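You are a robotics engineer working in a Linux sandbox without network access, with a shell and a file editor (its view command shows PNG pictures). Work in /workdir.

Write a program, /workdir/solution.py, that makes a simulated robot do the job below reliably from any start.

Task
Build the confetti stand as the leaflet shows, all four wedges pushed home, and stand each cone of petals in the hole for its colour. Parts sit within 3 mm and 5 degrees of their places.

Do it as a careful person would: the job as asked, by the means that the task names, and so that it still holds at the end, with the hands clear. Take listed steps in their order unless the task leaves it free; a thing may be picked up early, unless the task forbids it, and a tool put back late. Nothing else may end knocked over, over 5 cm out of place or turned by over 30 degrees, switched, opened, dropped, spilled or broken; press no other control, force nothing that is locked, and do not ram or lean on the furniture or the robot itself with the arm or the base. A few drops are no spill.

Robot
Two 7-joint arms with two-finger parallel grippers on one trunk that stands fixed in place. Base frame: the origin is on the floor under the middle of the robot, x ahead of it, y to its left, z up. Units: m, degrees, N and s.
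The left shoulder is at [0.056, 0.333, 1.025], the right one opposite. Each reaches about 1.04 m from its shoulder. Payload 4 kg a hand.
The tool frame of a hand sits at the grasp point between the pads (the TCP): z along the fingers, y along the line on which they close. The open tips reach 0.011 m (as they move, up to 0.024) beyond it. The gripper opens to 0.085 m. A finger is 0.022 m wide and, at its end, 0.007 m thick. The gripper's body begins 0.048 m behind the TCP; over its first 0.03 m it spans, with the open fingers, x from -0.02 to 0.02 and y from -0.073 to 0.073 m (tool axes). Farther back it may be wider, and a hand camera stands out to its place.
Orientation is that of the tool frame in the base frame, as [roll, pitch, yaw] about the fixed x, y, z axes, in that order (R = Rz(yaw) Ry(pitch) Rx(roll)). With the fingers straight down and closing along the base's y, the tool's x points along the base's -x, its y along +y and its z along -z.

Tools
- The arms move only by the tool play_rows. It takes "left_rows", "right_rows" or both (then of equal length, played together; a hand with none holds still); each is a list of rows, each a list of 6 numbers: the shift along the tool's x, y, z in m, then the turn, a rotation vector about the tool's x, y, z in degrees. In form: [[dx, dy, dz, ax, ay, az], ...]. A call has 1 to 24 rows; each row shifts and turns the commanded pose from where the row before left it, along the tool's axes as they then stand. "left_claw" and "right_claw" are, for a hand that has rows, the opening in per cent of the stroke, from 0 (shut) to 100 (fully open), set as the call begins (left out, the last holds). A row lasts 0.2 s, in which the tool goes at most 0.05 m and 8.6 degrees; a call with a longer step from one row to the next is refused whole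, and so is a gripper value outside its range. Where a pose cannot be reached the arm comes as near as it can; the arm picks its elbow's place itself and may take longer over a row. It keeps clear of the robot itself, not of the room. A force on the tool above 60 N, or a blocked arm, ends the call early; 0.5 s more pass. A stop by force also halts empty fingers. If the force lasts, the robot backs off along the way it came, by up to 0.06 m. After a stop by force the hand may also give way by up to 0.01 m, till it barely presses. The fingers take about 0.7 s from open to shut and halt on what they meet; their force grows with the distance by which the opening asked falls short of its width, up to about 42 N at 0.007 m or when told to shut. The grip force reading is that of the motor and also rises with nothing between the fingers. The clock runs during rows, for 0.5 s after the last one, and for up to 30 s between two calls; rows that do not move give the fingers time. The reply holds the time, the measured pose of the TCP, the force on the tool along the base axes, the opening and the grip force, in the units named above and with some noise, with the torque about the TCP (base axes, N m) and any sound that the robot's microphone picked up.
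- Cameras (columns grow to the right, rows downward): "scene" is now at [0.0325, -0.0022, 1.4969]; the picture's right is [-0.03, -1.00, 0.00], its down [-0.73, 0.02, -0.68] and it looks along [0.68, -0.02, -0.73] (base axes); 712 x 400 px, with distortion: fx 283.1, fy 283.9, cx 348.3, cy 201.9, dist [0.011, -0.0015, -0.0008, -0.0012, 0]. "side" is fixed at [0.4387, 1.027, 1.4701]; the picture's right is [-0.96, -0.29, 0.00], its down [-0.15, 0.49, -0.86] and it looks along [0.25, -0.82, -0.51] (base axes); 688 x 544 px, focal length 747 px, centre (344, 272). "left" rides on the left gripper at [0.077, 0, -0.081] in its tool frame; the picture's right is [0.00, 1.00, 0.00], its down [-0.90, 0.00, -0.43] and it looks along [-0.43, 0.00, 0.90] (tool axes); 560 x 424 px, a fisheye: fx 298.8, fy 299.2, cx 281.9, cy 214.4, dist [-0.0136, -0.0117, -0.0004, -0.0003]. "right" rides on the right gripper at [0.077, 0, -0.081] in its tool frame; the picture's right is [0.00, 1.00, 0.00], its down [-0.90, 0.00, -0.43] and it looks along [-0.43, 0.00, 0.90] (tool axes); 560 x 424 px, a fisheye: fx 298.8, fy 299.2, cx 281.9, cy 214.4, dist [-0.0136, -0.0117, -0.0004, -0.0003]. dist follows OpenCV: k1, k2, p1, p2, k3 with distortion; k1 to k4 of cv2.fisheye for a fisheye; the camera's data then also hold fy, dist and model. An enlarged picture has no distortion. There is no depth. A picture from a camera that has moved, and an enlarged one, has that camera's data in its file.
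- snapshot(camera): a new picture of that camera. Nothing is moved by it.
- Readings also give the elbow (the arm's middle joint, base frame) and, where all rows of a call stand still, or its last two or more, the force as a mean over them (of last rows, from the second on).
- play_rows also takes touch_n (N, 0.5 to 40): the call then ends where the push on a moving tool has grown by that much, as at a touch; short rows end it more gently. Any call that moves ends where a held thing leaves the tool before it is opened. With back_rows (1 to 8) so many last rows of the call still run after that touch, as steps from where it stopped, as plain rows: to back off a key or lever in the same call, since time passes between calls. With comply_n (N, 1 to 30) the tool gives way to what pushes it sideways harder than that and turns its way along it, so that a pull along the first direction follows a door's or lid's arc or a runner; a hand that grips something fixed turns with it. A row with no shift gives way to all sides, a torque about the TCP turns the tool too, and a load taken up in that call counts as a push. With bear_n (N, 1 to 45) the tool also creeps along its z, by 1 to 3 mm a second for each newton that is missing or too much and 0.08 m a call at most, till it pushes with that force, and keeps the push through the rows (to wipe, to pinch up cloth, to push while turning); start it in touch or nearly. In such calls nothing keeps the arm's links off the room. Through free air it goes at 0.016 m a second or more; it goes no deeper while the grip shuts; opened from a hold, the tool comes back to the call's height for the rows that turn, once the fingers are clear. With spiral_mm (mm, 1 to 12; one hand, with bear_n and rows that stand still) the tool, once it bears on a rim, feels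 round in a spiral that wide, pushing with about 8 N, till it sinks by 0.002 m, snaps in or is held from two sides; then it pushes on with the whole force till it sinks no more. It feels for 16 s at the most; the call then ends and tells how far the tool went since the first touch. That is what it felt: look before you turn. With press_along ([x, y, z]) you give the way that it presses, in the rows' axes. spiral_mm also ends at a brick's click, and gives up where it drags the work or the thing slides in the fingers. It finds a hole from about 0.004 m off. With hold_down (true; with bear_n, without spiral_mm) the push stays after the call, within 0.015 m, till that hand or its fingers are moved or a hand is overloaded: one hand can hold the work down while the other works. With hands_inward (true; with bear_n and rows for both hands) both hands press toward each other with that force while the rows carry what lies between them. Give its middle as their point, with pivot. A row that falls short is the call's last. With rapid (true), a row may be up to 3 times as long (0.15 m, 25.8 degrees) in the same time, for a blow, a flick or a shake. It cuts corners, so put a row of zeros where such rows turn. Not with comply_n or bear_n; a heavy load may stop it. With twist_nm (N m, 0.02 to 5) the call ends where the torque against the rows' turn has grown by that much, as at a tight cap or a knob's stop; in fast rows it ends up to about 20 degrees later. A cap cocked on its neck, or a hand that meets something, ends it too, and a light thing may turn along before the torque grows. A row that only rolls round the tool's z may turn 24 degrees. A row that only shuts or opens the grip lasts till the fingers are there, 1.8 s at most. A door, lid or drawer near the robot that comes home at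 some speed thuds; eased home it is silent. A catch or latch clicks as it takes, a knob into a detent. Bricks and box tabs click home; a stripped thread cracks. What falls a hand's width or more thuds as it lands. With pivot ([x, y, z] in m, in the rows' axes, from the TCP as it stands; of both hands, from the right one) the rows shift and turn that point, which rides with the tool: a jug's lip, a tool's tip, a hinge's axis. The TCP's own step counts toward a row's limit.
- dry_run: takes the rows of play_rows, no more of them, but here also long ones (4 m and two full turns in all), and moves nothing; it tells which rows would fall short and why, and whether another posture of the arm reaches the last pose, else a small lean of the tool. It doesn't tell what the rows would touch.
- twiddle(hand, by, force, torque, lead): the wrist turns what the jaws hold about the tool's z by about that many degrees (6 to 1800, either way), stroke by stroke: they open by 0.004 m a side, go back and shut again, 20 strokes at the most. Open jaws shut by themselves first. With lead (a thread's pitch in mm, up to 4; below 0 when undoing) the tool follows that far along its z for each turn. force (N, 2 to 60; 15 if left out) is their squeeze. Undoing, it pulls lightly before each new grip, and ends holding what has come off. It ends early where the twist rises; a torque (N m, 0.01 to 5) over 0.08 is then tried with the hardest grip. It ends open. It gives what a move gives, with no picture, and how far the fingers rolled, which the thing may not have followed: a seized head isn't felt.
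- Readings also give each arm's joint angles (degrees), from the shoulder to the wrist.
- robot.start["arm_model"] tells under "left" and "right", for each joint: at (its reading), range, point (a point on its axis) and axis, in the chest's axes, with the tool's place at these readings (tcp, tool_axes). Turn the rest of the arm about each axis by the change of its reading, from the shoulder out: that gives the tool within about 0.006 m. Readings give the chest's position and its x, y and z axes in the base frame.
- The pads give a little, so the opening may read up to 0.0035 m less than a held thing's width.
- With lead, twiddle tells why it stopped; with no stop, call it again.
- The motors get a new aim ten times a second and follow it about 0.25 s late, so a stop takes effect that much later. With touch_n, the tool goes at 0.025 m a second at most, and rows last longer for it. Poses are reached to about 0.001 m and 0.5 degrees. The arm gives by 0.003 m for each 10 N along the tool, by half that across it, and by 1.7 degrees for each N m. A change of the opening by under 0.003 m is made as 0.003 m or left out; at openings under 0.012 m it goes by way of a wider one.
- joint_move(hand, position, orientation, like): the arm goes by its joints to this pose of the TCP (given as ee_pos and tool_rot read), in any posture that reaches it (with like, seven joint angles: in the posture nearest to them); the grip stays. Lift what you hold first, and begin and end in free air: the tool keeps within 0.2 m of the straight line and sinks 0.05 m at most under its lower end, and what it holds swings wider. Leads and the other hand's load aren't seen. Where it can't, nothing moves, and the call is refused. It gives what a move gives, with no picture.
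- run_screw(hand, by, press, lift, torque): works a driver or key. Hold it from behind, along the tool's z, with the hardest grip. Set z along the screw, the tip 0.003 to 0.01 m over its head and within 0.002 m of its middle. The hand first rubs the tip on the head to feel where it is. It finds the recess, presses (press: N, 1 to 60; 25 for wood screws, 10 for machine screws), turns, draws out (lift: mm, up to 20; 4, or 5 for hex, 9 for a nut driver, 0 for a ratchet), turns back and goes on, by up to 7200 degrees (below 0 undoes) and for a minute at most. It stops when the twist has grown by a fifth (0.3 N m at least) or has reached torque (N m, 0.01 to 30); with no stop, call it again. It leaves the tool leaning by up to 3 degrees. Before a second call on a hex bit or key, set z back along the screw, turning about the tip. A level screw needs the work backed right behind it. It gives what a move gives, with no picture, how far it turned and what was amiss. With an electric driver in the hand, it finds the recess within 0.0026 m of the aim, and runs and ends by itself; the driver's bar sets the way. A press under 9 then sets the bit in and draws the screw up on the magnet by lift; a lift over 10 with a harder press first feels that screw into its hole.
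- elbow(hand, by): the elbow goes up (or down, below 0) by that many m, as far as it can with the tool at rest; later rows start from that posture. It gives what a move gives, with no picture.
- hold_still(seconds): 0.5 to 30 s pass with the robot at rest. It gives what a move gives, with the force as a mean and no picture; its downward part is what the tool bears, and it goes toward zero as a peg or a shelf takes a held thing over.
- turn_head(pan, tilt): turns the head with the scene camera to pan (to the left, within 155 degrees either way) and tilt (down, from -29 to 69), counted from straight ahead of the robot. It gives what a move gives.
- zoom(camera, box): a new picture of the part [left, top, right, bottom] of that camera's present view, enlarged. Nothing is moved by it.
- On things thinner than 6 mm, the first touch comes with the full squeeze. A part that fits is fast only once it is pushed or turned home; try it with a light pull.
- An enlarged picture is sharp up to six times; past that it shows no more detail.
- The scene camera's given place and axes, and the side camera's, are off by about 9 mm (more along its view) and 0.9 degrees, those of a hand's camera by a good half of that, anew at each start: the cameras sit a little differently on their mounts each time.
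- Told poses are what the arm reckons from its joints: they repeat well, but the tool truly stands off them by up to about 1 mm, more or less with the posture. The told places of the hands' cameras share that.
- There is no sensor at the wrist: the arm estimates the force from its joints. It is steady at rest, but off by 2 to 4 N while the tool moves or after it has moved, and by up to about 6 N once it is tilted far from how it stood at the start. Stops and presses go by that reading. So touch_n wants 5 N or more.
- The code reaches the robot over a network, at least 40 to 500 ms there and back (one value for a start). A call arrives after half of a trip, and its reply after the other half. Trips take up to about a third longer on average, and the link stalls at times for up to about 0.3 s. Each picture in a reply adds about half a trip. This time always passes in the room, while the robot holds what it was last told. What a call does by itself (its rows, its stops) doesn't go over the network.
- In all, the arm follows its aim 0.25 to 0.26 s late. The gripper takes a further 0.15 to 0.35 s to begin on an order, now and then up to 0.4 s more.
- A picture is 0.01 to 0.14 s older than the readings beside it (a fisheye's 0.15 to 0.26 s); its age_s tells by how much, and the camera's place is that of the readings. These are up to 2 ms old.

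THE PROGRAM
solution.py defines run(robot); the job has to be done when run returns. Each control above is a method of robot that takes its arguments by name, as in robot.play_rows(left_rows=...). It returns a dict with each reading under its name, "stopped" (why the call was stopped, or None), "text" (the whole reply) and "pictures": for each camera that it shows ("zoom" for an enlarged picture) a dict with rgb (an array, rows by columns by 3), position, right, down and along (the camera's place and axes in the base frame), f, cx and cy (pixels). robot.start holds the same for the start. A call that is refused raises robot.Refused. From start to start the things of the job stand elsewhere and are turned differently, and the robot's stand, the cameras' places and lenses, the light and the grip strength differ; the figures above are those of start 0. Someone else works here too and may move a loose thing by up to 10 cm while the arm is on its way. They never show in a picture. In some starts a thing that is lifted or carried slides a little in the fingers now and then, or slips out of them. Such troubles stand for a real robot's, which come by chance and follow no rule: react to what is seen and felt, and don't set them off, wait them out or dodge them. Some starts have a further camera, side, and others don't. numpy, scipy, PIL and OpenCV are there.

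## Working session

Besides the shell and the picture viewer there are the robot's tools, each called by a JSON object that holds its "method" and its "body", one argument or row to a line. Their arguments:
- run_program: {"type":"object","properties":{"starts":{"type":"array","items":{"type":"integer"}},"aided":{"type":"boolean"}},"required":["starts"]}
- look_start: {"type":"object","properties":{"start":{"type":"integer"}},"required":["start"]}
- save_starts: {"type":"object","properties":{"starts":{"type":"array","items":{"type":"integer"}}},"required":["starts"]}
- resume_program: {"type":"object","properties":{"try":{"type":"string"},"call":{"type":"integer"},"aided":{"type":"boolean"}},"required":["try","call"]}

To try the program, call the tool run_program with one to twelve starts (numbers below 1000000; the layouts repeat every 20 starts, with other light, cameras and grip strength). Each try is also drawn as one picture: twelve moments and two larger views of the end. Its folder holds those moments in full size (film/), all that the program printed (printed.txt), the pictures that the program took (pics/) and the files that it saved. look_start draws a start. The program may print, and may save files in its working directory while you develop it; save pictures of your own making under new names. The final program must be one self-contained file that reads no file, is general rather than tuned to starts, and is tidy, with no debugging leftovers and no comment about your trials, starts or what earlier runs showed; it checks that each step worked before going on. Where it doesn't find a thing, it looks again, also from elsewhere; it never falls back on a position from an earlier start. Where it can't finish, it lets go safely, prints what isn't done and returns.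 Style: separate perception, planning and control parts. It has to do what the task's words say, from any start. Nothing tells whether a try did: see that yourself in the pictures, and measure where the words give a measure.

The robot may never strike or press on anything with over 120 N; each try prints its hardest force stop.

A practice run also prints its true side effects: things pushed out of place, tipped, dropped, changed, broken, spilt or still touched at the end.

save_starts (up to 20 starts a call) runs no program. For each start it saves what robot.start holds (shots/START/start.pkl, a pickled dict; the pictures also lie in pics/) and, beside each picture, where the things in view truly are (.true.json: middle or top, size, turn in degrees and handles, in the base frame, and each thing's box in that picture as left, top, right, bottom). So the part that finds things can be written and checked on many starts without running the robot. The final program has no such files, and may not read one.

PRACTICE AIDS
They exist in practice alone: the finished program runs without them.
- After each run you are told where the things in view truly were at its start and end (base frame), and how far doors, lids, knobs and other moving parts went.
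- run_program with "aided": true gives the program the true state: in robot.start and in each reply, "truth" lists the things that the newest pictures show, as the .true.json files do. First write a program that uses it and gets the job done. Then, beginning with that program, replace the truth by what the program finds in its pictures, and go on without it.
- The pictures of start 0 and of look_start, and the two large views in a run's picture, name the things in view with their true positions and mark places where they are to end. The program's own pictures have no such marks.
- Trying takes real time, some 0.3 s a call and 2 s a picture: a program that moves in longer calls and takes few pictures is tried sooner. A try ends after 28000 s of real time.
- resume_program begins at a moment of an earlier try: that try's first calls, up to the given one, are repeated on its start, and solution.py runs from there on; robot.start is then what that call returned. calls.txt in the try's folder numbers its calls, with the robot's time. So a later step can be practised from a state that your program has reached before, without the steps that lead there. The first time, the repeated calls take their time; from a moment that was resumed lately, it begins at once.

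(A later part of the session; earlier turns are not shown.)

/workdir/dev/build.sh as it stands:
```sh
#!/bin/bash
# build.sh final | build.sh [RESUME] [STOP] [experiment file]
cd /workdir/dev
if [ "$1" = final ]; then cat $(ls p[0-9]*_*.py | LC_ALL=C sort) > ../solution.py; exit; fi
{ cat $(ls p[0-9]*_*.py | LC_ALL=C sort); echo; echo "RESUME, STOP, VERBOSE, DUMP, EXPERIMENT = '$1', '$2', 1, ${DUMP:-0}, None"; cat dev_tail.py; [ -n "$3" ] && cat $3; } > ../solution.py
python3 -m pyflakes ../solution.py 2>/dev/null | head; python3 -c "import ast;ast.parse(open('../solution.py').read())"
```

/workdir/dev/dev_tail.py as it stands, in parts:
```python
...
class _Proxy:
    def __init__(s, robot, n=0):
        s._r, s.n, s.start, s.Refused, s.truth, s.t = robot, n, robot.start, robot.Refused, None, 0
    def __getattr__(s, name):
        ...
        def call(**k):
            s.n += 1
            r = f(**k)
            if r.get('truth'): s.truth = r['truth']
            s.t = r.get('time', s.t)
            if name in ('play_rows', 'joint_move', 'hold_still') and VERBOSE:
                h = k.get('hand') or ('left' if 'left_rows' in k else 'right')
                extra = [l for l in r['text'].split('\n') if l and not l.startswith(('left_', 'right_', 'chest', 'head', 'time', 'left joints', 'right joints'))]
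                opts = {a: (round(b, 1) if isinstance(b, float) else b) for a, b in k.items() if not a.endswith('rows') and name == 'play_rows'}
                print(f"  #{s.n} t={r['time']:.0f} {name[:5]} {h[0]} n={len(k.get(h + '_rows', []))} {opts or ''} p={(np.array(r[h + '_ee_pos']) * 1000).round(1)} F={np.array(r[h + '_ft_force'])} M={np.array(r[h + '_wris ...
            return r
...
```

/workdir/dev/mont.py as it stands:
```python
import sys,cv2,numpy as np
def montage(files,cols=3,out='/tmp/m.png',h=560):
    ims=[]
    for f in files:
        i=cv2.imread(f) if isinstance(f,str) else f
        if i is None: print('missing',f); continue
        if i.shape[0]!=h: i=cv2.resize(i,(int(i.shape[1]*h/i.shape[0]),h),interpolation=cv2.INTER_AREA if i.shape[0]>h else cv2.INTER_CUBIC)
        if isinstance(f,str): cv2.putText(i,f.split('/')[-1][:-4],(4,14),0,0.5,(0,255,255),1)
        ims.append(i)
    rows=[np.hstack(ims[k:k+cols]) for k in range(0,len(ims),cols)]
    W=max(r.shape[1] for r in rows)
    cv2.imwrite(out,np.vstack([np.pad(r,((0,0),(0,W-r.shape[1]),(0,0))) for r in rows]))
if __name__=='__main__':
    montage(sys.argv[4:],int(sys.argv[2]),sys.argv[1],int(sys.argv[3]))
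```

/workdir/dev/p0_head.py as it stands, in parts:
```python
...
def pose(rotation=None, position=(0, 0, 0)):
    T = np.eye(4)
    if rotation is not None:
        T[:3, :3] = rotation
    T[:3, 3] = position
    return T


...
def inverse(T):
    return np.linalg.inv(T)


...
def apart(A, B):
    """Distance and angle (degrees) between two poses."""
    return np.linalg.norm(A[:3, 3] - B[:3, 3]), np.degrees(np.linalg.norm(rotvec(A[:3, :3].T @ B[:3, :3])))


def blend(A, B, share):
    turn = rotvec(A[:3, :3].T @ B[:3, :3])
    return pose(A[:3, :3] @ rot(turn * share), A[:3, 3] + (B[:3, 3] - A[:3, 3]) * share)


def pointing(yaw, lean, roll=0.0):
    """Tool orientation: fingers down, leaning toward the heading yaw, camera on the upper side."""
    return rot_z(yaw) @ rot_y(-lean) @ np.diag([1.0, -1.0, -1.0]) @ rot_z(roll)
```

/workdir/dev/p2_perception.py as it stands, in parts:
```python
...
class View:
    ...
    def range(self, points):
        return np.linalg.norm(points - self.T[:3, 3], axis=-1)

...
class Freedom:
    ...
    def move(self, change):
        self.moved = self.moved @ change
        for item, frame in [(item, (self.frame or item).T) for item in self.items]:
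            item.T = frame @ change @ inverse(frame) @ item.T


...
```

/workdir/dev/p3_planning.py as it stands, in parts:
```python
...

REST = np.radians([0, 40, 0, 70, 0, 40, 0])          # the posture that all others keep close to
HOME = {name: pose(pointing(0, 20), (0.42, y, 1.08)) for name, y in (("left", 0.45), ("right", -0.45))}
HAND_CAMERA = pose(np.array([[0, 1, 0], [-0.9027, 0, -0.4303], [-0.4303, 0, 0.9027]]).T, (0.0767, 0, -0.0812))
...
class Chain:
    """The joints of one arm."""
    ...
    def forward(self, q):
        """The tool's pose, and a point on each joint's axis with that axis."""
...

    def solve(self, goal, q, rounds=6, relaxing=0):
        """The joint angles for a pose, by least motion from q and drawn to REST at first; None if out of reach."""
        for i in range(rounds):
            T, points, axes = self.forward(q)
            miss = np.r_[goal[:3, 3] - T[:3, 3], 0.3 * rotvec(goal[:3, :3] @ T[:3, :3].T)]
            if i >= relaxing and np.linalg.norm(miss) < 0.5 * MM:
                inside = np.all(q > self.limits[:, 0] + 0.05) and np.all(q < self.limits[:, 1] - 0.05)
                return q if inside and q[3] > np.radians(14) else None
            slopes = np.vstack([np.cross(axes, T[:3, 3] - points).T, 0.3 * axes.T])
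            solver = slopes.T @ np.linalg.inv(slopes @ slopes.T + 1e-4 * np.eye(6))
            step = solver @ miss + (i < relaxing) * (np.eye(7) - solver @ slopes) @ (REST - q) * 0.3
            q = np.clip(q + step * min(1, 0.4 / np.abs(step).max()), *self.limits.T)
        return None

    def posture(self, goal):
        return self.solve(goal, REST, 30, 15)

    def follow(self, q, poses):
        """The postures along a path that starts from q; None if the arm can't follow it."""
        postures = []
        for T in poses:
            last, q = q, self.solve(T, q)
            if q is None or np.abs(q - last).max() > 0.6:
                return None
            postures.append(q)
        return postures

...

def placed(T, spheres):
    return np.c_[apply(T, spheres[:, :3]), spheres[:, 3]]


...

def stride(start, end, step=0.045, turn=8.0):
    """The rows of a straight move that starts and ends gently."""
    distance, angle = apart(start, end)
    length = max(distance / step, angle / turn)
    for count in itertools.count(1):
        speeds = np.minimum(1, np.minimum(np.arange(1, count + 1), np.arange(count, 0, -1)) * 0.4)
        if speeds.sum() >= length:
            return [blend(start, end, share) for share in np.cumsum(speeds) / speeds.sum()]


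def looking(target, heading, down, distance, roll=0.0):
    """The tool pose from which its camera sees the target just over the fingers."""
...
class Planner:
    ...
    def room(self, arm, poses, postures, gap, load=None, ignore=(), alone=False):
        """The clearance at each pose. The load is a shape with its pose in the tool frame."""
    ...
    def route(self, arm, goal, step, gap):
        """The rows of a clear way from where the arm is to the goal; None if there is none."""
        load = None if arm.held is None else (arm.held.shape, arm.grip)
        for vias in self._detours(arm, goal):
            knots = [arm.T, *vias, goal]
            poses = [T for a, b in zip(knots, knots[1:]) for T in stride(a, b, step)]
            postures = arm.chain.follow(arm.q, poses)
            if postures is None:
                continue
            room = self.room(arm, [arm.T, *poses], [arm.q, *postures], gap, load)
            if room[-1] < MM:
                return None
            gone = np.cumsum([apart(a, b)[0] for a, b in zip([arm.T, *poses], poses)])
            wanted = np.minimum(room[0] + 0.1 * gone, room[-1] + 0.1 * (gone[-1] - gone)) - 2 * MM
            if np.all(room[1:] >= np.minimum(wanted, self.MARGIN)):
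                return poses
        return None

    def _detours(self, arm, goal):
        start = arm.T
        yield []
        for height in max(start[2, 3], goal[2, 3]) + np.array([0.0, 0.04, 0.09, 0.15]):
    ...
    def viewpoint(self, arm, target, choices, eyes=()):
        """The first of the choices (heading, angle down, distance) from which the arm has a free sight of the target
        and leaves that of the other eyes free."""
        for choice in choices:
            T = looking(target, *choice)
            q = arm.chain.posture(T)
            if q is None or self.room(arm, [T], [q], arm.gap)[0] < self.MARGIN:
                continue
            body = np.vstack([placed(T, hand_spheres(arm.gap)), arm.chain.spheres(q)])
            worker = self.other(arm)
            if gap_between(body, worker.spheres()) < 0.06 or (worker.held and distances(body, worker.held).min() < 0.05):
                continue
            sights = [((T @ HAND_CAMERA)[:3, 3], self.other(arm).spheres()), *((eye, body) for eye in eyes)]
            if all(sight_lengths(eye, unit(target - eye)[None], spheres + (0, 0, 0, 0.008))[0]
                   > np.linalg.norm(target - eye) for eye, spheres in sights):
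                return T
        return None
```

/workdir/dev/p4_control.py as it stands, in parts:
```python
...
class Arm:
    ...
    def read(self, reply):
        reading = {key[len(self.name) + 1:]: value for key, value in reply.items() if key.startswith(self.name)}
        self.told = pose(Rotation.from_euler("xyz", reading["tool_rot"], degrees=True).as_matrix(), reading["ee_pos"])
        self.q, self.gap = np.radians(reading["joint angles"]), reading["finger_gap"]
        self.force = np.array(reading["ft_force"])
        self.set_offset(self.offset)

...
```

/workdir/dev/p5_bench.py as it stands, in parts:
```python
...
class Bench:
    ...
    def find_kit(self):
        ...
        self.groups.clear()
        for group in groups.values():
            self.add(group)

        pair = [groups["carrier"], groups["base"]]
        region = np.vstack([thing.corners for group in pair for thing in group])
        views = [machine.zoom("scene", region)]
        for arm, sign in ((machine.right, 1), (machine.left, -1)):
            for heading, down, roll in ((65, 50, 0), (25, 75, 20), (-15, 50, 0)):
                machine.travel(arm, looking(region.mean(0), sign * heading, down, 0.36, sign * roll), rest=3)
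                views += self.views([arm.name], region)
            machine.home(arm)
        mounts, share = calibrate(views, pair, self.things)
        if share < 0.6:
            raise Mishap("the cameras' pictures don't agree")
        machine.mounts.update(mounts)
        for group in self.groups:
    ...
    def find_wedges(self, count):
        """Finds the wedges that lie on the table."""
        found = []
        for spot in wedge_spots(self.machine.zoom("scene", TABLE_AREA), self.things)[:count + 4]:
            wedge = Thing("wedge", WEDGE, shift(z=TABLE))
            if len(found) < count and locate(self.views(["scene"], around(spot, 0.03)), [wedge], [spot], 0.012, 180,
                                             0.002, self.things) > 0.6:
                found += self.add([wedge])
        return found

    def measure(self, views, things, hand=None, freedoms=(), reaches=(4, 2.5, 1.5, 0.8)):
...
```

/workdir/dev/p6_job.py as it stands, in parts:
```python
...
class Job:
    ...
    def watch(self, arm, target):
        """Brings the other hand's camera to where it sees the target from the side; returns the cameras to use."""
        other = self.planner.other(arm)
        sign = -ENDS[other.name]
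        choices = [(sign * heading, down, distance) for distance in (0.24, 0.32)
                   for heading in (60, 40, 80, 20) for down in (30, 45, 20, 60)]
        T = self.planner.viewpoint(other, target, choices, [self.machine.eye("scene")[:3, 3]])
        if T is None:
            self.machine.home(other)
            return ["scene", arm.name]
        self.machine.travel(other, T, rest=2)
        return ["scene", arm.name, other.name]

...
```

{"method": "resume_program", "body": {
  "try": "012_start0",
  "call": 92
}}

```text
start 0: the program ran to its end; ended at 192 s after 11 calls; force stops 0; side effects: stand rail is still touched; picture: runs/015_start0/film.png
truly, at the start (base frame, m): stand base middle [0.778, -0.018, 0.751], turned -90.0 degrees; stand side middle [0.74, -0.25, 0.845], turned -94.0 degrees; stand side middle [0.735, -0.309, 0.845], turned -94.0 degrees; front rail middle [0.702, -0.416, 0.761], turned -9.0 degrees; sign board middle [0.694, -0.466, 0.772], turned -9.0 degrees; cone shelf middle [0.532, -0.019, 0.758], turned -94.0 degrees; locking wedge middle [0.536, -0.241, 0.747], turned 102.0 degrees; locking wedge middle [0.52, -0.298, 0.747], turned -76.0 degrees; cone shelf middle [0.618, -0.025, 0.758], turned -94.0 degrees; locking wedge middle [0.58, -0.251, 0.747], turned 92.0 degrees; locking wedge middle [0.564, -0.299, 0.747], turned -114.0 degrees; confetti cone middle [0.63, 0.387, 0.802], turned -77.0 degrees; confetti cone middle [0.717, 0.334, 0.802], turned -27.0 degrees; confetti cone middle [0.56, 0.37, 0.802], turned 23.0 degrees; confetti cone middle [0.663, 0.247, 0.802], turned 73.0 degrees; confetti cone middle [0.787, 0.35, 0.802], turned 123.0 degrees
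truly, at the end (base frame, m): stand base middle [0.778, -0.018, 0.751], turned -90.0 degrees; stand side middle [0.776, 0.116, 0.847], turned -90.0 degrees; stand side middle [0.777, -0.153, 0.847], turned -90.0 degrees; front rail middle [0.697, -0.018, 0.827], turned 90.0 degrees; sign board middle [0.694, -0.466, 0.772], turned -9.0 degrees; cone shelf middle [0.532, -0.019, 0.758], turned -94.0 degrees; locking wedge middle [0.536, -0.241, 0.747], turned 102.0 degrees; locking wedge middle [0.52, -0.298, 0.747], turned -76.0 degrees; cone shelf middle [0.618, -0.025, 0.758], turned -94.0 degrees; locking wedge middle [0.58, -0.251, 0.747], turned 92.0 degrees; locking wedge middle [0.564, -0.299, 0.747], turned -114.0 degrees; confetti cone middle [0.63, 0.387, 0.802], turned -77.0 degrees; confetti cone middle [0.717, 0.334, 0.802], turned -27.0 degrees; confetti cone middle [0.56, 0.37, 0.802], turned 23.0 degrees; confetti cone middle [0.663, 0.247, 0.802], turned 73.0 degrees; confetti cone middle [0.787, 0.35, 0.802], turned 123.0 degrees
== the front rail at call 92 t=0 real=0
  #93 t=171 play_ l n=16  p=[ 420.   450.4 1078.1] F=[ 0.6 -2.7 -0.7] M=[ 0.4  -0.02  0.17] gap=85.2/0.1 q=[ -95   37 -112  106 -139  -71  157]  
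  #95 t=176 play_ r n=19 {'right_claw': 28.2} p=[ 693.1 -413.5  840.6] F=[ 0.  -1.1 -0.6] M=[0.34 0.08 0.07] gap=23.6/0.1 q=[-4 42  5 92 -6 21  4]  
  MEASURE #97 ['s', 'r'] holder:0.80/520 rail:0.99/609 sign:0.99/522 offl[-0.2 -0.5  0.9] offr[ 0.2 -0.7 -0.5]
  #98 t=178 play_ r n=3  p=[ 692.  -415.7  820.1] F=[ 0.6 -0.1  0.6] M=[ 0.09  0.05 -0.1 ] gap=23.6/0.1 q=[-5 44  4 93 -7 18  4]  
  #99 t=180 play_ r n=10 {'touch_n': 10} p=[ 692.8 -414.9  786.6] F=[ 0.  -1.4  1.2] M=[0.3  0.16 0.03] gap=23.6/0.1 q=[-5 47  3 94 -7 14  4]  
  #100 t=182 play_ r n=1 {'right_claw': 0.0} p=[ 692.8 -414.8  786.5] F=[-0.3 -0.7 -0.9] M=[0.1 0.  0.2] gap=4.8/38.7 q=[-5 47  4 94 -7 14  4]  
  #101 t=183 play_ r n=6  p=[ 693.5 -415.   817. ] F=[-0.3 -1.3 -0.7] M=[0.03 0.07 0.01] gap=4.8/39.0 q=[-4 44  5 93 -6 18  4]  
  #102 t=188 play_ r n=17  p=[ 564.7 -262.7  983.3] F=[0.7 0.  0.8] M=[-0.04  0.14 -0.15] gap=4.8/39.2 q=[-15  20 -18 100 -11  43  44]  
  #103 t=192 play_ r n=17  p=[697.5 -28.3 852.3] F=[ 2.7 -0.4  0.4] M=[0.09 0.37 0.15] gap=4.8/39.3 q=[  6  62 -28  49   1  63  73]  
the front rail: no free way for the left arm
Traceback (most recent call last):
  File "solution.py", line 1658, in run
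    try: (EXPERIMENT or Job.run)(job)
         ~~~~~~~~~~~~~~~~~~~~~~~^^^^^
  File "solution.py", line 1293, in run
    self.step()
    ~~~~~~~~~^^
  File "solution.py", line 1651, in _step_logged
    _step(self)
    ~~~~~^^^^^^
  File "solution.py", line 1303, in step
    getattr(self, method)(*arguments)
    ~~~~~~~~~~~~~~~~~~~~~^^^^^^^^^^^^
  File "solution.py", line 1466, in rail
    cameras = self.lower(self.right, seat, 0.026, [(0, -SPAN, 0), (0, SPAN, 0)], (1.3, 1.2, 2.5))
  File "solution.py", line 1428, in lower
    cameras = self.watch(arm, regions()[0 if arm is self.left else -1].mean(0))
  File "solution.py", line 1353, in watch
    self.machine.travel(other, T, rest=2)
    ~~~~~~~~~~~~~~~~~~~^^^^^^^^^^^^^^^^^^
  File "solution.py", line 1061, in travel
    raise Mishap(f"no free way for the {arm.name} arm")
<run_path>.Mishap: no free way for the left arm
== end t=192 calls=103 real=22 left: 18
```

```bash
cd /workdir && sed -n 90,106p runs/015_start0/calls.txt | cut -c1-400; cat dev/ik1.py | head -60; python3 - <<'EOF'
import pickle,numpy as np
s=pickle.load(open('/workdir/shots/0/start.pkl','rb'))
for a in ('left','right'): print(s['arm_model'][a]['range'])
EOF
```

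```text
90 167.1 s zoom
91 167.2 s zoom
92 167.3 s zoom
93 171.4 s play_rows
94 175.9 s play_rows
95 176.0 s zoom
96 176.2 s zoom
97 177.6 s play_rows
98 180.2 s play_rows
99 181.6 s play_rows
100 183.3 s play_rows
101 188.1 s play_rows
102 192.0 s play_rows
from kin import *
import pickle,re
st=pickle.load(open('../shots/0/start.pkl','rb'))
K={h:Kin(st,h) for h in('left','right')}
last={h:np.radians(st[h+'_joint angles']) for h in K}
np.set_printoptions(suppress=True,linewidth=200)
for l in open('../runs/004_start0/printed.txt'):
    m=re.match(r't=\S+ (\w+) (\[.*?\]) (\[.*?\]) q (\[.*?\])',l)
    h=m[1]; q=np.radians(eval(m[4])); k=K[h]
    A=k.fk(last[h])[0]; B=k.fk(q)[0]
    w=Rot.from_matrix(A[:3,:3].T@B[:3,:3]).as_rotvec(); p=last[h].copy()
    for s in np.linspace(0,1,40)[1:]:
        p,e=k.ik(pose(A[:3,:3]@rv(w*s),A[:3,3]+(B[:3,3]-A[:3,3])*s),p,it=4)
    if np.abs(q-last[h]).max()>0.05: print(h[0],np.degrees(last[h]).round(),np.degrees(q).round(),'pred',np.degrees(p).round(),'elbow',k.fk(q)[1][3].round(2),k.fk(p)[1][3].round(2),'fkerr',((B[:3,3]-eval(m[2]))*1000).round(1))
    last[h]=q
[[-175.0, 175.0], [-126.0, 126.0], [-175.0, 175.0], [2.0, 145.0], [-175.0, 175.0], [-117.0, 117.0], [-175.0, 175.0]]
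[[-175.0, 175.0], [-126.0, 126.0], [-175.0, 175.0], [2.0, 145.0], [-175.0, 175.0], [-117.0, 117.0], [-175.0, 175.0]]
```

```bash
cd /workdir && grep -E "play_|joint" runs/010_start0/printed.txt | sed -n 1,22p | cut -c1-200; nproc; cat dev/off.py
```

```text
  #1 t=1 play_ l n=4  p=[ 365.6  689.9 1080.7] F=[-0.4 -1.1 -0.9] M=[0.36 0.   0.14] gap=85.2/0.1 q=[ -53   22   -5   72    2   86 -132]  
  #2 t=4 play_ l n=10  p=[ 365.5  690.3 1079.5] F=[ 0.4 -1.  -1. ] M=[0.13 0.12 0.05] gap=85.2/0.0 q=[-71  26 -36  71  16  87 -11]  
  #3 t=5 play_ r n=1  p=[ 427.2 -171.1 1080.7] F=[ 0.3  0.3 -0.3] M=[ 0.02  0.15 -0.07] gap=85.2/0.1 q=[-10  17 -46  85  12  83 144]  
  #4 t=8 play_ r n=10  p=[ 427.  -170.7 1079.7] F=[ 0.4 -1.3 -0.7] M=[0.12 0.12 0.13] gap=85.2/0.0 q=[ 69  18  63  88 -16  84  30]  
  #5 t=10 play_ l n=9  p=[ 420.1  449.3 1081.5] F=[ 1.1 -2.8  0. ] M=[0.54 0.13 0.35] gap=85.2/0.0 q=[-81  -4 -51 106 -15  60  35]  
  #6 t=14 joint l n=0  p=[ 420.2  450.  1080.3] F=[ 0.8 -2.1 -0.5] M=[0.67 0.08 0.38] gap=85.2/0.1 q=[-15  -4  10 107  -9  58  29]  
  #7 t=16 play_ r n=8  p=[ 420.1 -449.7 1079.9] F=[ 0.  -0.7  0.5] M=[ 0.06  0.13 -0.01] gap=85.2/0.1 q=[ 61 -19  67 108  16  60   2]  
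  #8 t=20 joint r n=0  p=[ 420.1 -449.6 1080. ] F=[ 0.6 -0.9  0.7] M=[0.13 0.09 0.06] gap=85.2/0.1 q=[ -9  -4  15 107  -8  58  28]  
  #13 t=54 play_ r n=14  p=[ 525.4 -217.5  920.2] F=[2.8 2.2 0.4] M=[-0.07  0.5  -0.02] gap=85.2/0.0 q=[-30  34 -18 118 -71  46 141]  
  #15 t=60 play_ r n=17  p=[500.7 -58.4 994. ] F=[ 0.2  0.4 -0.3] M=[ 0.02  0.1  -0.1 ] gap=85.2/0.1 q=[ 70  18  42 107  -7  33 -23]  
  #17 t=65 play_ r n=9  p=[411.7  29.6 919.2] F=[-2.   1.3  0.7] M=[ 0.2   0.09 -0.22] gap=85.2/0.0 q=[  98   41   34  108   49   44 -125]  
  #19 t=68 play_ r n=14  p=[ 420.9 -450.5 1078.2] F=[ 0.4 -2.4  0.8] M=[0.38 0.12 0.01] gap=85.2/0.1 q=[ 85 -42  61 108  45  77 -29]  
  #20 t=73 joint r n=0  p=[ 420.  -450.1 1079.5] F=[ 0.6 -0.9  0.8] M=[ 0.17  0.11 -0.15] gap=85.2/0.0 q=[ -8  -4  16 108  -8  58  28]  
  #21 t=77 play_ l n=14  p=[526.8 167.2 917.9] F=[-0.7 -1.9 -0.6] M=[-0.03  0.1   0.49] gap=85.2/0.0 q=[-28  35 -25 120 -78  37 143]  
  #23 t=82 play_ l n=17  p=[499.4   7.9 994.5] F=[ 0.  -0.4 -0.7] M=[0.01 0.24 0.01] gap=85.2/0.0 q=[ 78  23  48 101 -13  36 -23]  
  #25 t=87 play_ l n=9  p=[411.2 -79.9 919.4] F=[ 0.8 -2.4  0.3] M=[0.26 0.11 0.93] gap=85.2/0.0 q=[  95   44   29   98   46   51 -121]  
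  #27 t=91 play_ l n=15  p=[ 420.3  449.9 1081.3] F=[0.8 0.  0.2] M=[0.03 0.27 0.09] gap=85.2/0.1 q=[ 82 -39  62 108  42  74 -26]  
  #28 t=96 joint l n=0  p=[ 420.1  450.2 1080.2] F=[ 0.9 -0.4 -0.4] M=[ 0.04  0.32 -0.01] gap=85.2/0.0 q=[ -8  -4  16 107  -8  58  28]  
  #40 t=107 play_ r n=14 {'right_claw': 37.6} p=[ 711.4 -248.5  918.7] F=[-0.5  0.4  0.5] M=[ 0.19  0.16 -0.11] gap=32.0/0.1 q=[ 31  36  26 109  -8 -11 -13]  
  #43 t=109 play_ r n=3  p=[ 725.  -248.6  900.4] F=[-0.3  0.   0. ] M=[ 0.31  0.2  -0.09] gap=32.0/0.0 q=[ 29  40  24 108  -7 -13 -14]  
  #44 t=111 play_ r n=10 {'touch_n': 9} p=[ 745.7 -249.9  873.2] F=[-0.2  0.4  0.6] M=[ 0.01  0.18 -0.03] gap=32.0/0.2 q=[ 26  44  22 104  -6 -15 -14]  
  #45 t=113 play_ r n=1 {'right_claw': 0.0} p=[ 745.7 -249.8  873.4] F=[-0.1  0.5  1. ] M=[ 0.01  0.1  -0.05] gap=8.8/41.9 q=[ 26  44  22 104  -6 -15 -14]  
2
"""offline: load the program's parts and saved views"""
import pickle,glob,json,sys,time,os,copy
for _f in sorted(glob.glob('/workdir/dev/p[0-9]*_*.py')): exec(compile(open(_f).read(),_f,'exec'))
from mont import montage
np.set_printoptions(suppress=True,precision=3,linewidth=170)
def mkview(d):
    v=View.__new__(View); v.__dict__.update(d); v.cache={}; return v
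def survey(f):
    o=pickle.load(open(f,'rb'))
    return {k:(mkview(v) if k not in('scene','truth') else v) for k,v in o.items()}
def draw(v,things,scale=1,scenery=(),limit=1500):
    im=cv2.resize(v.rgb[:,:,::-1],None,fx=scale,fy=scale,interpolation=cv2.INTER_CUBIC)
    for t in things:
        for u in visible_edges(v,t,[*things,*scenery],limit)[1]:
            cv2.circle(im,tuple(np.round(((u+0.5)*scale-0.5)*16).astype(int).tolist()),8,(0,255,0),-1,cv2.LINE_AA,4)
    return im
_mk=mkview
def mkview(d):
    v=_mk(d)
    if not hasattr(v,'told'): v.told=v.T.copy()
    return v
def group(name):
    shape,h,yaw,parts=KIT[name]; T=flat(0,0,TABLE+h,yaw)
    return [Thing(name,shape,T)]+[Thing(n,s,T@p) for n,s,p in parts]
def six(T): return np.r_[T[:3,3]*1000,np.degrees(rotvec(T[:3,:3]))].round(2)
def calibrated(s,run='009'):
    o=survey(f'/workdir/runs/{run}_start{s}/survey.pkl'); m,Ts=pickle.load(open(f'/tmp/c{s}.pkl','rb')); G={}
    for k,v in o.items():
        if isinstance(v,View): v.T=v.told@m[v.camera]
    for n in KIT:
        G[n]=group(n)
        if n in Ts: move_all(G[n],Ts[n]@inverse(G[n][0].T))
    return o,G
def ortho(v,T,lo,hi,res,axes='xy',val=0):
    a,b=['xyz'.index(k) for k in axes]; c=3-a-b
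    U,W=np.meshgrid(np.arange(lo[0],hi[0],res if hi[0]>lo[0] else -res),np.arange(hi[1],lo[1],-res))
    P=np.zeros(U.shape+(3,)); P[...,a]=U;P[...,b]=W;P[...,c]=val
    uv=v.project(apply(T,P*MM)).astype(np.float32)
    return cv2.remap(v.rgb,uv,None,cv2.INTER_CUBIC)[:,:,::-1].copy()
def grid(im,lo,hi,res,step,lab=2):
    o=im.copy()
    for u in np.arange(np.ceil(lo[0]/step)*step,hi[0],step): x=int(round((u-lo[0])/res)); cv2.line(o,(x,0),(x,im.shape[0]),(255,255,0),1)
    for w in np.arange(np.ceil(lo[1]/step)*step,hi[1],step): y=int(round((hi[1]-w)/res)); cv2.line(o,(0,y),(im.shape[1],y),(255,255,0),1)
    o=cv2.addWeighted(o,0.25,im,0.75,0)
    for u in np.arange(np.ceil(lo[0]/step/lab)*step*lab,hi[0],step*lab): cv2.putText(o,'%g'%u,(int((u-lo[0])/res)-8,12),0,0.4,(0,0,255),1)
    for w in np.arange(np.ceil(lo[1]/step/lab)*step*lab,hi[1],step*lab): cv2.putText(o,'%g'%w,(2,int((hi[1]-w)/res)+4),0,0.4,(0,0,255),1)
    return o
```

```bash
cd /workdir/dev && python3 - <<'EOF'
s=open('p3_planning.py').read()
s=s.replace('''HOME = {name: pose(pointing(0, 20), (0.42, y, 1.08)) for name, y in (("left", 0.45), ("right", -0.45))}''',
'''EASY = np.radians([100, 120, 75, 145, 110, 112, 120])   # past these angles the arm starts to swing its elbow
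HOME = {name: pose(pointing(0, 15), (0.54, y, 1.07)) for name, y in (("left", 0.46), ("right", -0.46))}''')
s=s.replace('''        for vias in self._detours(arm, goal):
''','''        strained = []
        for vias in self._detours(arm, goal):
''')
s=s.replace('''            if np.all(room[1:] >= np.minimum(wanted, self.MARGIN)):
                return poses
        return None
''','''            if np.all(room[1:] >= np.minimum(wanted, self.MARGIN)):
                excess = strain(postures) - max(0, strain([arm.q])) + max(0, strain(postures[-1:]))
                if excess < 0.05:
                    return poses
                strained.append((excess, poses))
        return min(strained, key=lambda entry: entry[0])[1] if strained else None
''')
s=s.replace('''def placed(''','''def strain(postures):
    return (np.abs(postures) - EASY).max()


def placed(''')
s=s.replace('''            q = arm.chain.posture(T)
            if q is None or self.room(arm, [T], [q], arm.gap)[0] < self.MARGIN:
                continue
''','''            postures = arm.chain.follow(arm.q, stride(arm.T, T, 0.08, 12))
            if postures is None or strain(postures) > -0.3 * 0 or self.room(arm, [T], postures[-1:], arm.gap)[0] < self.MARGIN:
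                continue
            q = postures[-1]
''')
s=s.replace("strain(postures) > -0.3 * 0","strain(postures) > 0")
open('p3_planning.py','w').write(s)
s=open('dev_tail.py').read()
s=s.replace('''            s.n += 1
            r = f(**k)
''','''            s.n += 1
            try: r = f(**k)
            except s.Refused as e:
                s.n -= 1; print('  REFUSED', name, str(e)[:300]); raise
            if name == 'play_rows':
                with open('moves.pkl', 'ab') as o: pickle.dump((k, {a: b for a, b in s.last.items() if a.startswith(('left', 'right'))}, {a: b for a, b in r.items() if a.startswith(('left', 'right', 'stopped'))}), o)
            if 'left_ee_pos' in r: s.last = r
''')
s=s.replace("        s._r, s.n, s.start,","        s.last = robot.start\n        s._r, s.n, s.start,")
open('dev_tail.py','w').write(s)
EOF
cat > t7.py <<'EOF'
from off import *
st=pickle.load(open('../shots/0/start.pkl','rb'))
for name,sign in (('right',1),('left',-1)):
    ch=Chain(st,name); q0=ch.posture(HOME[name]); print(name,'home',np.degrees(q0).round())
    c=np.array([0.68,-0.02,0.755])
    for stations in ([(65,50,0),(25,75,20),(-15,50,0)],[(60,55,-25),(25,78,0),(-5,58,30)],[(60,55,25),(25,78,0),(-5,58,-30)]):
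        q,T=q0,HOME[name]
        for T2 in [looking(c,sign*h,d,0.36,sign*r) for h,d,r in stations]+[HOME[name]]:
            P=ch.follow(q,stride(T,T2)); 
            if P is None: print('none'); break
            q,T=P[-1],T2; print('  ',np.degrees(q).round(),np.degrees(np.abs(P).max(0)).round())
        print()
EOF
python3 t7.py
```

```text
right home [-16.  15.   2.  86.  -6.  65.  20.]
   [-38.  43. -36. 106. -54.  36. 123.] [ 38.  43.  36. 109.  54.  62. 123.]
   [ 61.  25.  40.  97. -16.  37. -12.] [ 61.  42.  40. 115.  65.  37. 121.]
   [108.  61.  73. 103. -11.  30. -67.] [108.  61.  73. 107.  14.  33.  67.]
   [ 21.  20.  55.  87. -26.  69.  38.] [108.  58.  73. 121.  26.  69.  65.]

   [-32.  40. -35.  99. -39.  39. 123.] [ 33.  40.  35. 104.  41.  62. 123.]
   [ 40.  23.  19.  92. -12.  40.   8.] [ 40.  39.  35. 105.  43.  40. 120.]
   [ 98.  48.  66.  98.  -7.  35. -83.] [ 98.  48.  66. 104.  11.  38.  83.]
   [ 17.  19.  50.  87. -23.  68.  36.] [ 98.  45.  66. 114.  23.  68.  80.]

   [-32.  32. -39. 118. -70.  19. 100.] [ 32.  32.  39. 118.  70.  62. 100.]
   [ 39.  23.  17.  92. -10.  40.   6.] [ 39.  28.  34. 116.  64.  40.  89.]
   [ 93.  30.  58. 120.  20.   8. -38.] [ 93.  30.  58. 120.  20.  36.  38.]
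   [ 15.  18.  46.  87. -22.  68.  34.] [ 91.  28.  57. 121.  22.  68.  37.]

left home [-16.  15.   2.  86.  -6.  65.  20.]
   [-35.  44. -39. 108. -56.  30. 122.] [ 35.  44.  39. 110.  56.  62. 122.]
   [ 67.  29.  46.  93. -21.  40. -13.] [ 67.  42.  46. 114.  68.  40. 120.]
   [108.  65.  76.  96. -17.  37. -64.] [108.  65.  76. 101.  20.  37.  64.]
   [ 22.  21.  58.  87. -27.  70.  39.] [108.  63.  75. 119.  27.  70.  62.]

   [-29.  40. -37. 100. -39.  34. 120.] [ 30.  40.  37. 105.  41.  62. 120.]
   [ 47.  26.  23.  88. -13.  42.   5.] [ 47.  39.  37. 105.  43.  42. 117.]
   [ 98.  52.  68.  91. -11.  41. -82.] [98. 52. 68. 98. 12. 41. 82.]
   [ 18.  19.  51.  87. -24.  69.  36.] [ 98.  50.  67. 112.  24.  69.  79.]

   [-31.  34. -47. 118. -70.  10.  97.] [ 31.  34.  47. 118.  70.  62.  97.]
   [ 47.  26.  23.  88. -13.  42.   4.] [ 47.  29.  37. 116.  65.  42.  86.]
   [ 94.  34.  57. 114.  11.  13. -34.] [ 94.  34.  57. 114.  11.  38.  34.]
   [ 18.  19.  51.  87. -24.  68.  36.] [ 93.  32.  57. 118.  24.  68.  36.]
```

```bash
cd /workdir/dev && sed -i 's/for stations in (.*):$/for stations in ([(55,52,10),(25,78,0),(0,55,-15)],[(5,52,0),(25,78,0),(55,52,0)],[(5,55,-15),(25,80,0),(55,55,10)]):/' t7.py && python3 t7.py | head -17
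```

```text
right home [-16.  15.   2.  86.  -6.  65.  20.]
   [-40.  37. -46. 122. -89.  17. 136.] [ 40.  37.  46. 122.  89.  61. 136.]
none

none

   [  57.   21.    9.  128.  109.   27. -130.] [ 57.  21.  13. 129. 109.  61. 130.]
none

left home [-16.  15.   2.  86.  -6.  65.  20.]
   [ -34.   37.  -46.  123. -107.   14.  149.] [ 39.  37.  52. 123. 107.  62. 149.]
   [  -3.   39.  -62.   86. -127.  -56.  136.] [ 32.  39.  65. 121. 127.  56. 145.]
   [ 31.  32. -38. 117. -86. -56.  63.] [ 31.  37.  60. 117. 123.  56. 129.]
none

   [  63.   29.    3.  122.   97.   39. -141.] [ 63.  29.   6. 126.  97.  61. 141.]
none
```

```bash
cd /workdir/dev && python3 - <<'EOF'
s=open('p3_planning.py').read()
s=s.replace('''REST = np.radians([0, 40, 0, 70, 0, 40, 0])          # the posture that all others keep close to
''','''RESTS = np.radians([[0, 40, 0, 70, 0, bend, 0] for bend in (40, -40)])    # postures that all others keep close to
''')
s=s.replace('''    def solve(self, goal, q, rounds=6, relaxing=0):
        """The joint angles for a pose, by least motion from q and drawn to REST at first; None if out of reach."""
        for i in range(rounds):''','''    def solve(self, goal, q, rounds=6, relaxing=0):
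        """The joint angles for a pose, by least motion from q and drawn back to it at first; None if out of reach."""
        rest = q
        for i in range(rounds):''')
s=s.replace("@ (REST - q) * 0.3","@ (rest - q) * 0.3")
s=s.replace('''        return self.solve(goal, REST, 30, 15)
''','''        """The easiest posture for a pose; None if there is none."""
        found = [q for q in (self.solve(goal, rest, 24, 12) for rest in RESTS) if q is not None]
        return min(found, key=lambda q: np.sum(q[::2] ** 2), default=None)

    def swing(self, start, q, goal, step):
        """The rows of a move in which all joints turn evenly from q to the easiest posture for the goal, and that."""
        end = self.posture(goal)
        if end is None or apart(start, goal)[1] < 20:
            return stride(start, goal, step), q if end is None else end
        shares = np.linspace(0, 1, 25)
        poses = [self.forward(q + (end - q) * share)[0] for share in shares]
        first, last = start @ inverse(poses[0]), goal @ inverse(poses[-1])
        lengths = [max(np.divide(apart(a, b), (step, 7.5))) for a, b in zip(poses, poses[1:])]
        gone = np.r_[0, np.cumsum(lengths)]
        return [blend(first, last, share) @ self.forward(q + (end - q) * share)[0]
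                for share in np.interp(easing(gone[-1]) * gone[-1], gone, shares)], end
''')
s=s.replace('''    distance, angle = apart(start, end)
    length = max(distance / step, angle / turn)
    for count in itertools.count(1):
        speeds = np.minimum(1, np.minimum(np.arange(1, count + 1), np.arange(count, 0, -1)) * 0.4)
        if speeds.sum() >= length:
            return [blend(start, end, share) for share in np.cumsum(speeds) / speeds.sum()]
''','''    return [blend(start, end, share) for share in easing(max(np.divide(apart(start, end), (step, turn))))]
''')
s=s.replace('''def stride(start, end, step=0.045, turn=8.0):
    """The rows of a straight move that starts and ends gently."""
''','''def easing(length):
    """The share that is done after each row of a move that starts and ends gently; at full speed it takes length rows."""
    for count in itertools.count(1):
        speeds = np.minimum(1, np.minimum(np.arange(1, count + 1), np.arange(count, 0, -1)) * 0.4)
        if speeds.sum() >= length:
            return np.cumsum(speeds) / speeds.sum()


def stride(start, end, step=0.045, turn=8.0):
    """The rows of a straight move."""
''')
s=s.replace('''            knots = [arm.T, *vias, goal]
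            poses = [T for a, b in zip(knots, knots[1:]) for T in stride(a, b, step)]
''','''            knots, poses, q = [arm.T, *vias, goal], [], arm.q
            for a, b in zip(knots, knots[1:]):
                rows, q = arm.chain.swing(a, q, b, step)
                poses += rows
''')
s=s.replace("postures = arm.chain.follow(arm.q, stride(arm.T, T, 0.08, 12))","postures = arm.chain.follow(arm.q, arm.chain.swing(arm.T, arm.q, T, 0.08)[0])")
open('p3_planning.py','w').write(s)
EOF
cat > t7.py <<'EOF'
from off import *
st=pickle.load(open('../shots/0/start.pkl','rb'))
for name,sign in (('right',1),('left',-1)):
    ch=Chain(st,name); q0=ch.posture(HOME[name]); print(name,'home',np.degrees(q0).round())
    c=np.array([0.68,-0.02,0.755])
    for stations in ([(65,50,0),(25,75,20),(-15,50,0)],[(55,52,10),(25,78,0),(0,55,-15)],[(70,62,0),(30,88,0),(-15,72,0)]):
        q,T=q0,HOME[name]
        for T2 in [looking(c,sign*h,d,0.36,sign*r) for h,d,r in stations]+[HOME[name]]:
            t=time.time(); R,e=ch.swing(T,q,T2,0.044); P=ch.follow(q,R); 
            if P is None: print('none',np.degrees(e).round()); q,T=e,T2; continue
            q,T=P[-1],T2; print('  ',len(R),np.degrees(q).round(),np.degrees(e).round(),np.degrees(np.abs(P).max(0)).round(), np.max([apart(a,b) for a,b in zip(R,R[1:])],0), round(time.time()-t,3))
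        print()
EOF
python3 t7.py | head -17
```

```text
right home [-16.  15.   2.  86.  -6.  65.  20.]
   20 [-56.  76. -87. 105.  52.  34.  31.] [ -1.  38.  19. 107. 100. -66. -42.] [ 56.  76.  87. 105.  64.  62.  31.] [0.043 7.251] 0.029
   15 [  4.  29. -44.  95.  45.  45. -63.] [ 35.  22.   3.  96.  12.  36. -36.] [ 54.  75.  85. 105.  52.  46.  63.] [0.042 7.216] 0.024
   21 [109.  64.  78. 104. -22.  31. -58.] [ 45.  46. -37. 101. -95. -80.  41.] [109.  64.  78. 104.  44.  44.  76.] [0.043 7.248] 0.031
   16 [ 13.  18.  44.  87. -21.  67.  33.] [-16.  15.   2.  86.  -6.  65.  20.] [107.  63.  76. 103.  23.  67.  56.] [0.043 7.253] 0.026

   12 [-50.  47. -65. 122. -27.   1.  78.] [-50.  48. -65. 122.  24.   1.  27.] [ 50.  47.  65. 122.  28.  62.  78.] [0.042 7.18 ] 0.023
   8 [35. 23. 12. 92. -7. 40.  4.] [22. 24. -8. 91.  7. 40. -7.] [ 45.  46.  61. 120.  32.  40.  76.] [0.037 6.921] 0.018
   10 [100.  37.  65. 125. -57.   0.  22.] [ 35.  26. -25. 123. -84. -46.  59.] [100.  37.  65. 125.  57.  37.  22.] [0.043 7.282] 0.02
   14 [ 26.  23.  65.  87. -31.  72.  43.] [-16.  15.   2.  86.  -6.  65.  20.] [ 95.  36.  65. 124.  56.  72.  43.] [0.043 7.298] 0.023

   12 [-27.  39. -35.  90. -26.  44.  88.] [-37.  47. -57.  90.   0.  41.  67.] [27. 39. 35. 90. 26. 64. 88.] [0.036 7.483] 0.021
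   9 [26. 34.  0. 66. -2. 64.  5.] [21. 35. -8. 66.  4. 64.  1.] [26. 39. 33. 89. 25. 64. 83.] [0.022 6.969] 0.018
   9 [ 65.  33.  26.  83.  16.  51. -68.] [ 61.  33.  21.  82.  21.  52. -71.] [65. 34. 26. 83. 16. 63. 68.] [0.015 6.651] 0.019
   13 [ -6.  15.  16.  86. -11.  65.  25.] [-16.  15.   2.  86.  -6.  65.  20.] [63. 33. 26. 86. 16. 65. 65.] [0.044 2.86 ] 0.022

left home [-16.  15.   2.  86.  -6.  65.  20.]
```

```bash
cd /workdir/dev && cp p3_planning.py old_p3_swing.py && python3 - <<'EOF'
import re
s=open('p3_planning.py').read()
a=s.index('    def swing('); b=s.index('    def follow(')
s=s[:a]+s[b:]
s=s.replace('''            knots, poses, q = [arm.T, *vias, goal], [], arm.q
            for a, b in zip(knots, knots[1:]):
                rows, q = arm.chain.swing(a, q, b, step)
                poses += rows
''','''            knots = [arm.T, *vias, goal]
            poses = [T for a, b in zip(knots, knots[1:]) for T in stride(a, b, step)]
''')
s=s.replace("arm.chain.swing(arm.T, arm.q, T, 0.08)[0])","stride(arm.T, T, 0.06, 10))")
s=s.replace('''    return [blend(start, end, share) for share in easing(max(np.divide(apart(start, end), (step, turn))))]
''','''    length = max(np.divide(apart(start, end), (step, turn)))
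    for count in itertools.count(1):
        speeds = np.minimum(1, np.minimum(np.arange(1, count + 1), np.arange(count, 0, -1)) * 0.4)
        if speeds.sum() >= length:
            return [blend(start, end, share) for share in np.cumsum(speeds) / speeds.sum()]
''')
a=s.index('def easing('); b=s.index('def stride(')
s=s[:a]+s[b:]
s=s.replace('"""The rows of a straight move."""','"""The rows of a straight move that starts and ends gently."""')
s=s.replace('''    return (np.abs(postures) - EASY).max()
''','''    """How far the postures go past the easy angles. A nearly straight wrist must not be rolled far either."""
    sizes = np.abs(postures)
    return max((sizes - EASY).max(), (sizes[:, 4] - 2 * sizes[:, 5] - np.radians(45)).max())
''')
s=s.replace('''        found = [q for q in (self.solve(goal, rest, 24, 12) for rest in RESTS) if q is not None]
        return min(found, key=lambda q: np.sum(q[::2] ** 2), default=None)
''','''        found = []
        for rest in RESTS:
            q = self.solve(goal, rest, 26, 12)
            if q is not None and strain([q]) < -0.3:
                return q
            found += [] if q is None else [q]
        return min(found, key=lambda q: strain([q]), default=None)
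''')
s=s.replace("EASY = np.radians([100, 120, 75, 145, 110, 112, 120])","EASY = np.radians([100, 150, 75, 170, 110, 140, 120])")
s=s.replace("the first of the choices (heading, angle down, distance)","the first of the choices (heading, angle down, distance, roll)")
open('p3_planning.py','w').write(s)
s=open('p5_bench.py').read()
s=s.replace("((65, 50, 0), (25, 75, 20), (-15, 50, 0))","((70, 62, 0), (30, 88, 0), (-15, 72, 0))")
open('p5_bench.py','w').write(s)
s=open('p6_job.py').read()
s=s.replace('''        choices = [(sign * heading, down, distance) for distance in (0.24, 0.32)
                   for heading in (60, 40, 80, 20) for down in (30, 45, 20, 60)]''','''        choices = [(sign * heading, down, distance, sign * roll) for distance in (0.26, 0.34, 0.42)
                   for down in (35, 50, 65) for heading in (60, 80, 40) for roll in (0, 45)]''')
open('p6_job.py','w').write(s)
EOF
cat > t8.py <<'EOF'
from off import *
st=pickle.load(open('../shots/0/start.pkl','rb'))
name,sign='left',-1
ch=Chain(st,name); q0=ch.posture(HOME[name])
for c in ([0.78,0.117,0.775],[0.78,-0.153,0.775],[0.81,0.14,0.9]):
  print(c)
  for d in (20,35,50,65):
    for h in (40,60,80):
      out=[]
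      for r in (-45,0,45):
        T2=looking(np.array(c),sign*h,d,0.28,sign*r)
        P=ch.follow(q0,stride(HOME[name],T2))
        out.append('none'.ljust(44) if P is None else (str(np.degrees(P[-1]).round().astype(int))+' %4d'%np.degrees(strain(P))).ljust(44))
      print(d,h,*out)
EOF
python3 t8.py
```

```text
[0.78, 0.117, 0.775]
20 40 [-63 105 -73 100  -5   9 157]   37           none                                         none                                        
20 60 [-43  89 -47  61 -34  61 168]   48           [-48  88 -42  81 -56  49 150]   30           [-49  81 -41 102 -88  40 137]   16          
20 80 none                                         [-29 100 -37  22 -41  92 117]    0           [-38  83 -31  64 -52  67  93]  -27          
35 40 [-55  78 -64 103 -26   7 152]   31           none                                         none                                        
35 60 [-40  75 -44  66 -28  54 152]   31           [-46  72 -43  88 -51  37 134]   14           [-49  68 -50 107 -90  18 129]    8          
35 80 none                                         [-31  83 -33  40 -34  79 114]   -6           [-35  68 -29  72 -48  57  85]  -34          
50 40 [-39  55 -47  94 -25  20 125]    5           [-45  62 -63 112 -40 -12 102]    1           [-33  53 -60 119 -38 -29  41]  -11          
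50 60 [-30  64 -38  61 -20  57 132]   12           [-36  57 -37  87 -39  35 108]  -11           [-35  49 -42 103 -57  14  78]  -16          
50 80 none                                         [-26  70 -30  45 -27  73 103]  -16           [-27  56 -25  74 -39  51  70]  -49          
65 40 [-20  47 -30  76 -13  42  97]  -22           [-16  38 -26  96 -23  19  59]  -48           [  9  32  -5 100 -16  14  -5]  -56          
65 60 [-17  61 -30  46 -10  70 113]   -7           [-20  48 -26  76 -23  44  79]  -40           [-10  38 -17  91 -27  28  32]  -57          
65 80 none                                         [-16  63 -25  42 -17  75  89]  -30           [-14  48 -18  70 -25  51  50]  -56          
[0.78, -0.153, 0.775]
20 40 [-22  91 -55 104  37 -41  91]   -6           [-15 101 -57 109  29 -63  64]   -2           [ -2  98 -61 112  12 -82  25]   -2          
20 60 [-29 103 -77  75  -3  21 150]   30           [-33 116 -83  91  -7   0 123]    7           [-30 118 -85 105   0 -29  74]   10          
20 80 none                                         [-17  95 -48  50 -43  56 127]    7           [-23  88 -50  77 -64  34 107]  -12          
35 40 [-16  70 -53 104  11 -26  90]  -19           [ -7  74 -52 113   0 -53  54]  -19           [ 11  64 -44 112 -21 -61   5]  -13          
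35 60 [-22  80 -61  76 -14  21 135]   14           [-27  88 -71  95 -23  -7 110]   -3           [-22  87 -75 106 -21 -34  60]    6          
35 80 none                                         [-15  80 -44  57 -35  47 112]   -8           [-18  72 -48  81 -52  23  85]  -27          
50 40 [ -4  53 -40  90   1   2  77]  -35           [ 11  48 -26 103 -10 -20  31]  -34           [ 47  43  11  99 -18 -11 -31]  -38          
50 60 [ -8  65 -44  64 -11  35 111]   -9           [-11  60 -47  87 -23   8  79]  -28           [  2  50 -37  95 -29  -6  26]  -14          
50 80 none                                         [ -6  69 -36  54 -24  49  90]  -30           [ -4  57 -32  76 -34  27  51]  -42          
65 40 [ 10  52 -27  64   2  36  64]  -48           [ 24  44 -10  80   2  19   9]  -64           [ 44  45   9  73   6  28 -52]  -55          
65 60 [  8  65 -31  36  -3  63  90]  -29           [  8  51 -24  68  -9  33  47]  -50           [ 25  45  -7  74  -8  27 -10]  -67          
65 80 none                                         [  7  65 -27  36 -11  64  68]  -48           [ 13  52 -17  60 -15  43  21]  -57          
[0.81, 0.14, 0.9]
20 40 none                                         none                                         [ -28   54  -25  129 -142   67  153]   33   
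20 60 [-41  77 -42  56 -41  69 159]   38           [-46  72 -39  80 -62  56 139]   18           [-45  62 -35 101 -87  48 116]   -3          
20 80 none                                         none                                         [-37  72 -28  59 -56  74  81]  -39          
35 40 [-49  55 -51  94 -50  28 155]   34           [ -45   48  -43  113 -112   29  169]   48    none                                        
35 60 [-36  66 -38  53 -33  68 141]   21           [-42  57 -36  81 -53  51 120]    0           [-39  45 -33  99 -75  38  92]  -27          
35 80 none                                         [-26  79 -30  20 -38  94  99]  -20           [-32  60 -24  61 -48  70  71]  -49          
50 40 [-33  42 -36  80 -31  42 119]   -1           [-36  35 -40 101 -54  20  96]  -24           [-22  26 -33 107 -53   7  40]   -5          
50 60 [-25  60 -32  40 -23  77 122]    2           [-31  47 -29  73 -39  53  95]  -25           [-25  35 -22  89 -49  38  56]  -52          
50 80 none                                         none                                         [-24  50 -19  57 -38  69  57]  -55          
65 40 [-17  44 -25  55 -14  64  92]  -27           [-13  31 -18  79 -22  42  52]  -56           [  7  26  -3  84 -12  36  -9]  -71          
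65 60 none                                         [-17  44 -21  56 -22  65  71]  -49           [ -8  33 -11  72 -23  51  24]  -64          
65 80 none                                         none                                         [-12  47 -14  47 -24  74  41]  -61          
```

```bash
cd /workdir/dev && python3 - <<'EOF'
s=open('p6_job.py').read()
s=s.replace("for down in (35, 50, 65) for heading in (60, 80, 40) for roll in (0, 45)]","for down in (30, 45, 60) for heading in (80, 60, 95) for roll in (45, 20)]")
open('p6_job.py','w').write(s)
import json
d=json.load(open('/workdir/shots/0/pics/000_scene.true.json')) if __import__('os').path.exists('/workdir/shots/0/pics/000_scene.true.json') else None
print(str(d)[:900])
EOF
DUMP=1 ./build.sh "" "the upper right wedge"
```

```text
{'time_s': 0.0, 'things': [{'name': 'stand base', 'centre': [0.778, -0.018, 0.751], 'size': [0.34, 0.19, 0.022], 'yaw': -90.0, 'tilt': 0, 'foot_top_z': [0.74, 0.762], 'box': [300, 176, 398, 218]}, {'name': 'stand side', 'centre': [0.74, -0.25, 0.845], 'size': [0.009, 0.18, 0.199], 'yaw': -94.0, 'tilt': 0, 'foot_top_z': [0.746, 0.945], 'box': [411, 143, 421, 219]}, {'name': 'stand side', 'centre': [0.735, -0.309, 0.845], 'size': [0.009, 0.18, 0.199], 'yaw': -94.0, 'tilt': 0, 'foot_top_z': [0.746, 0.945], 'box': [427, 190, 439, 220]}, {'name': 'front rail', 'centre': [0.702, -0.416, 0.761], 'size': [0.31, 0.005, 0.03], 'yaw': -9.0, 'tilt': 0, 'foot_top_z': [0.746, 0.776], 'box': [456, 179, 471, 245]}, {'name': 'sign board', 'centre': [0.694, -0.466, 0.772], 'size': [0.31, 0.005, 0.052], 'yaw': -9.0, 'tilt': 0, 'foot_top_z': [0.746, 0.798], 'box': [472, 182, 490, 246]}, {'name': 'cone shelf
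```

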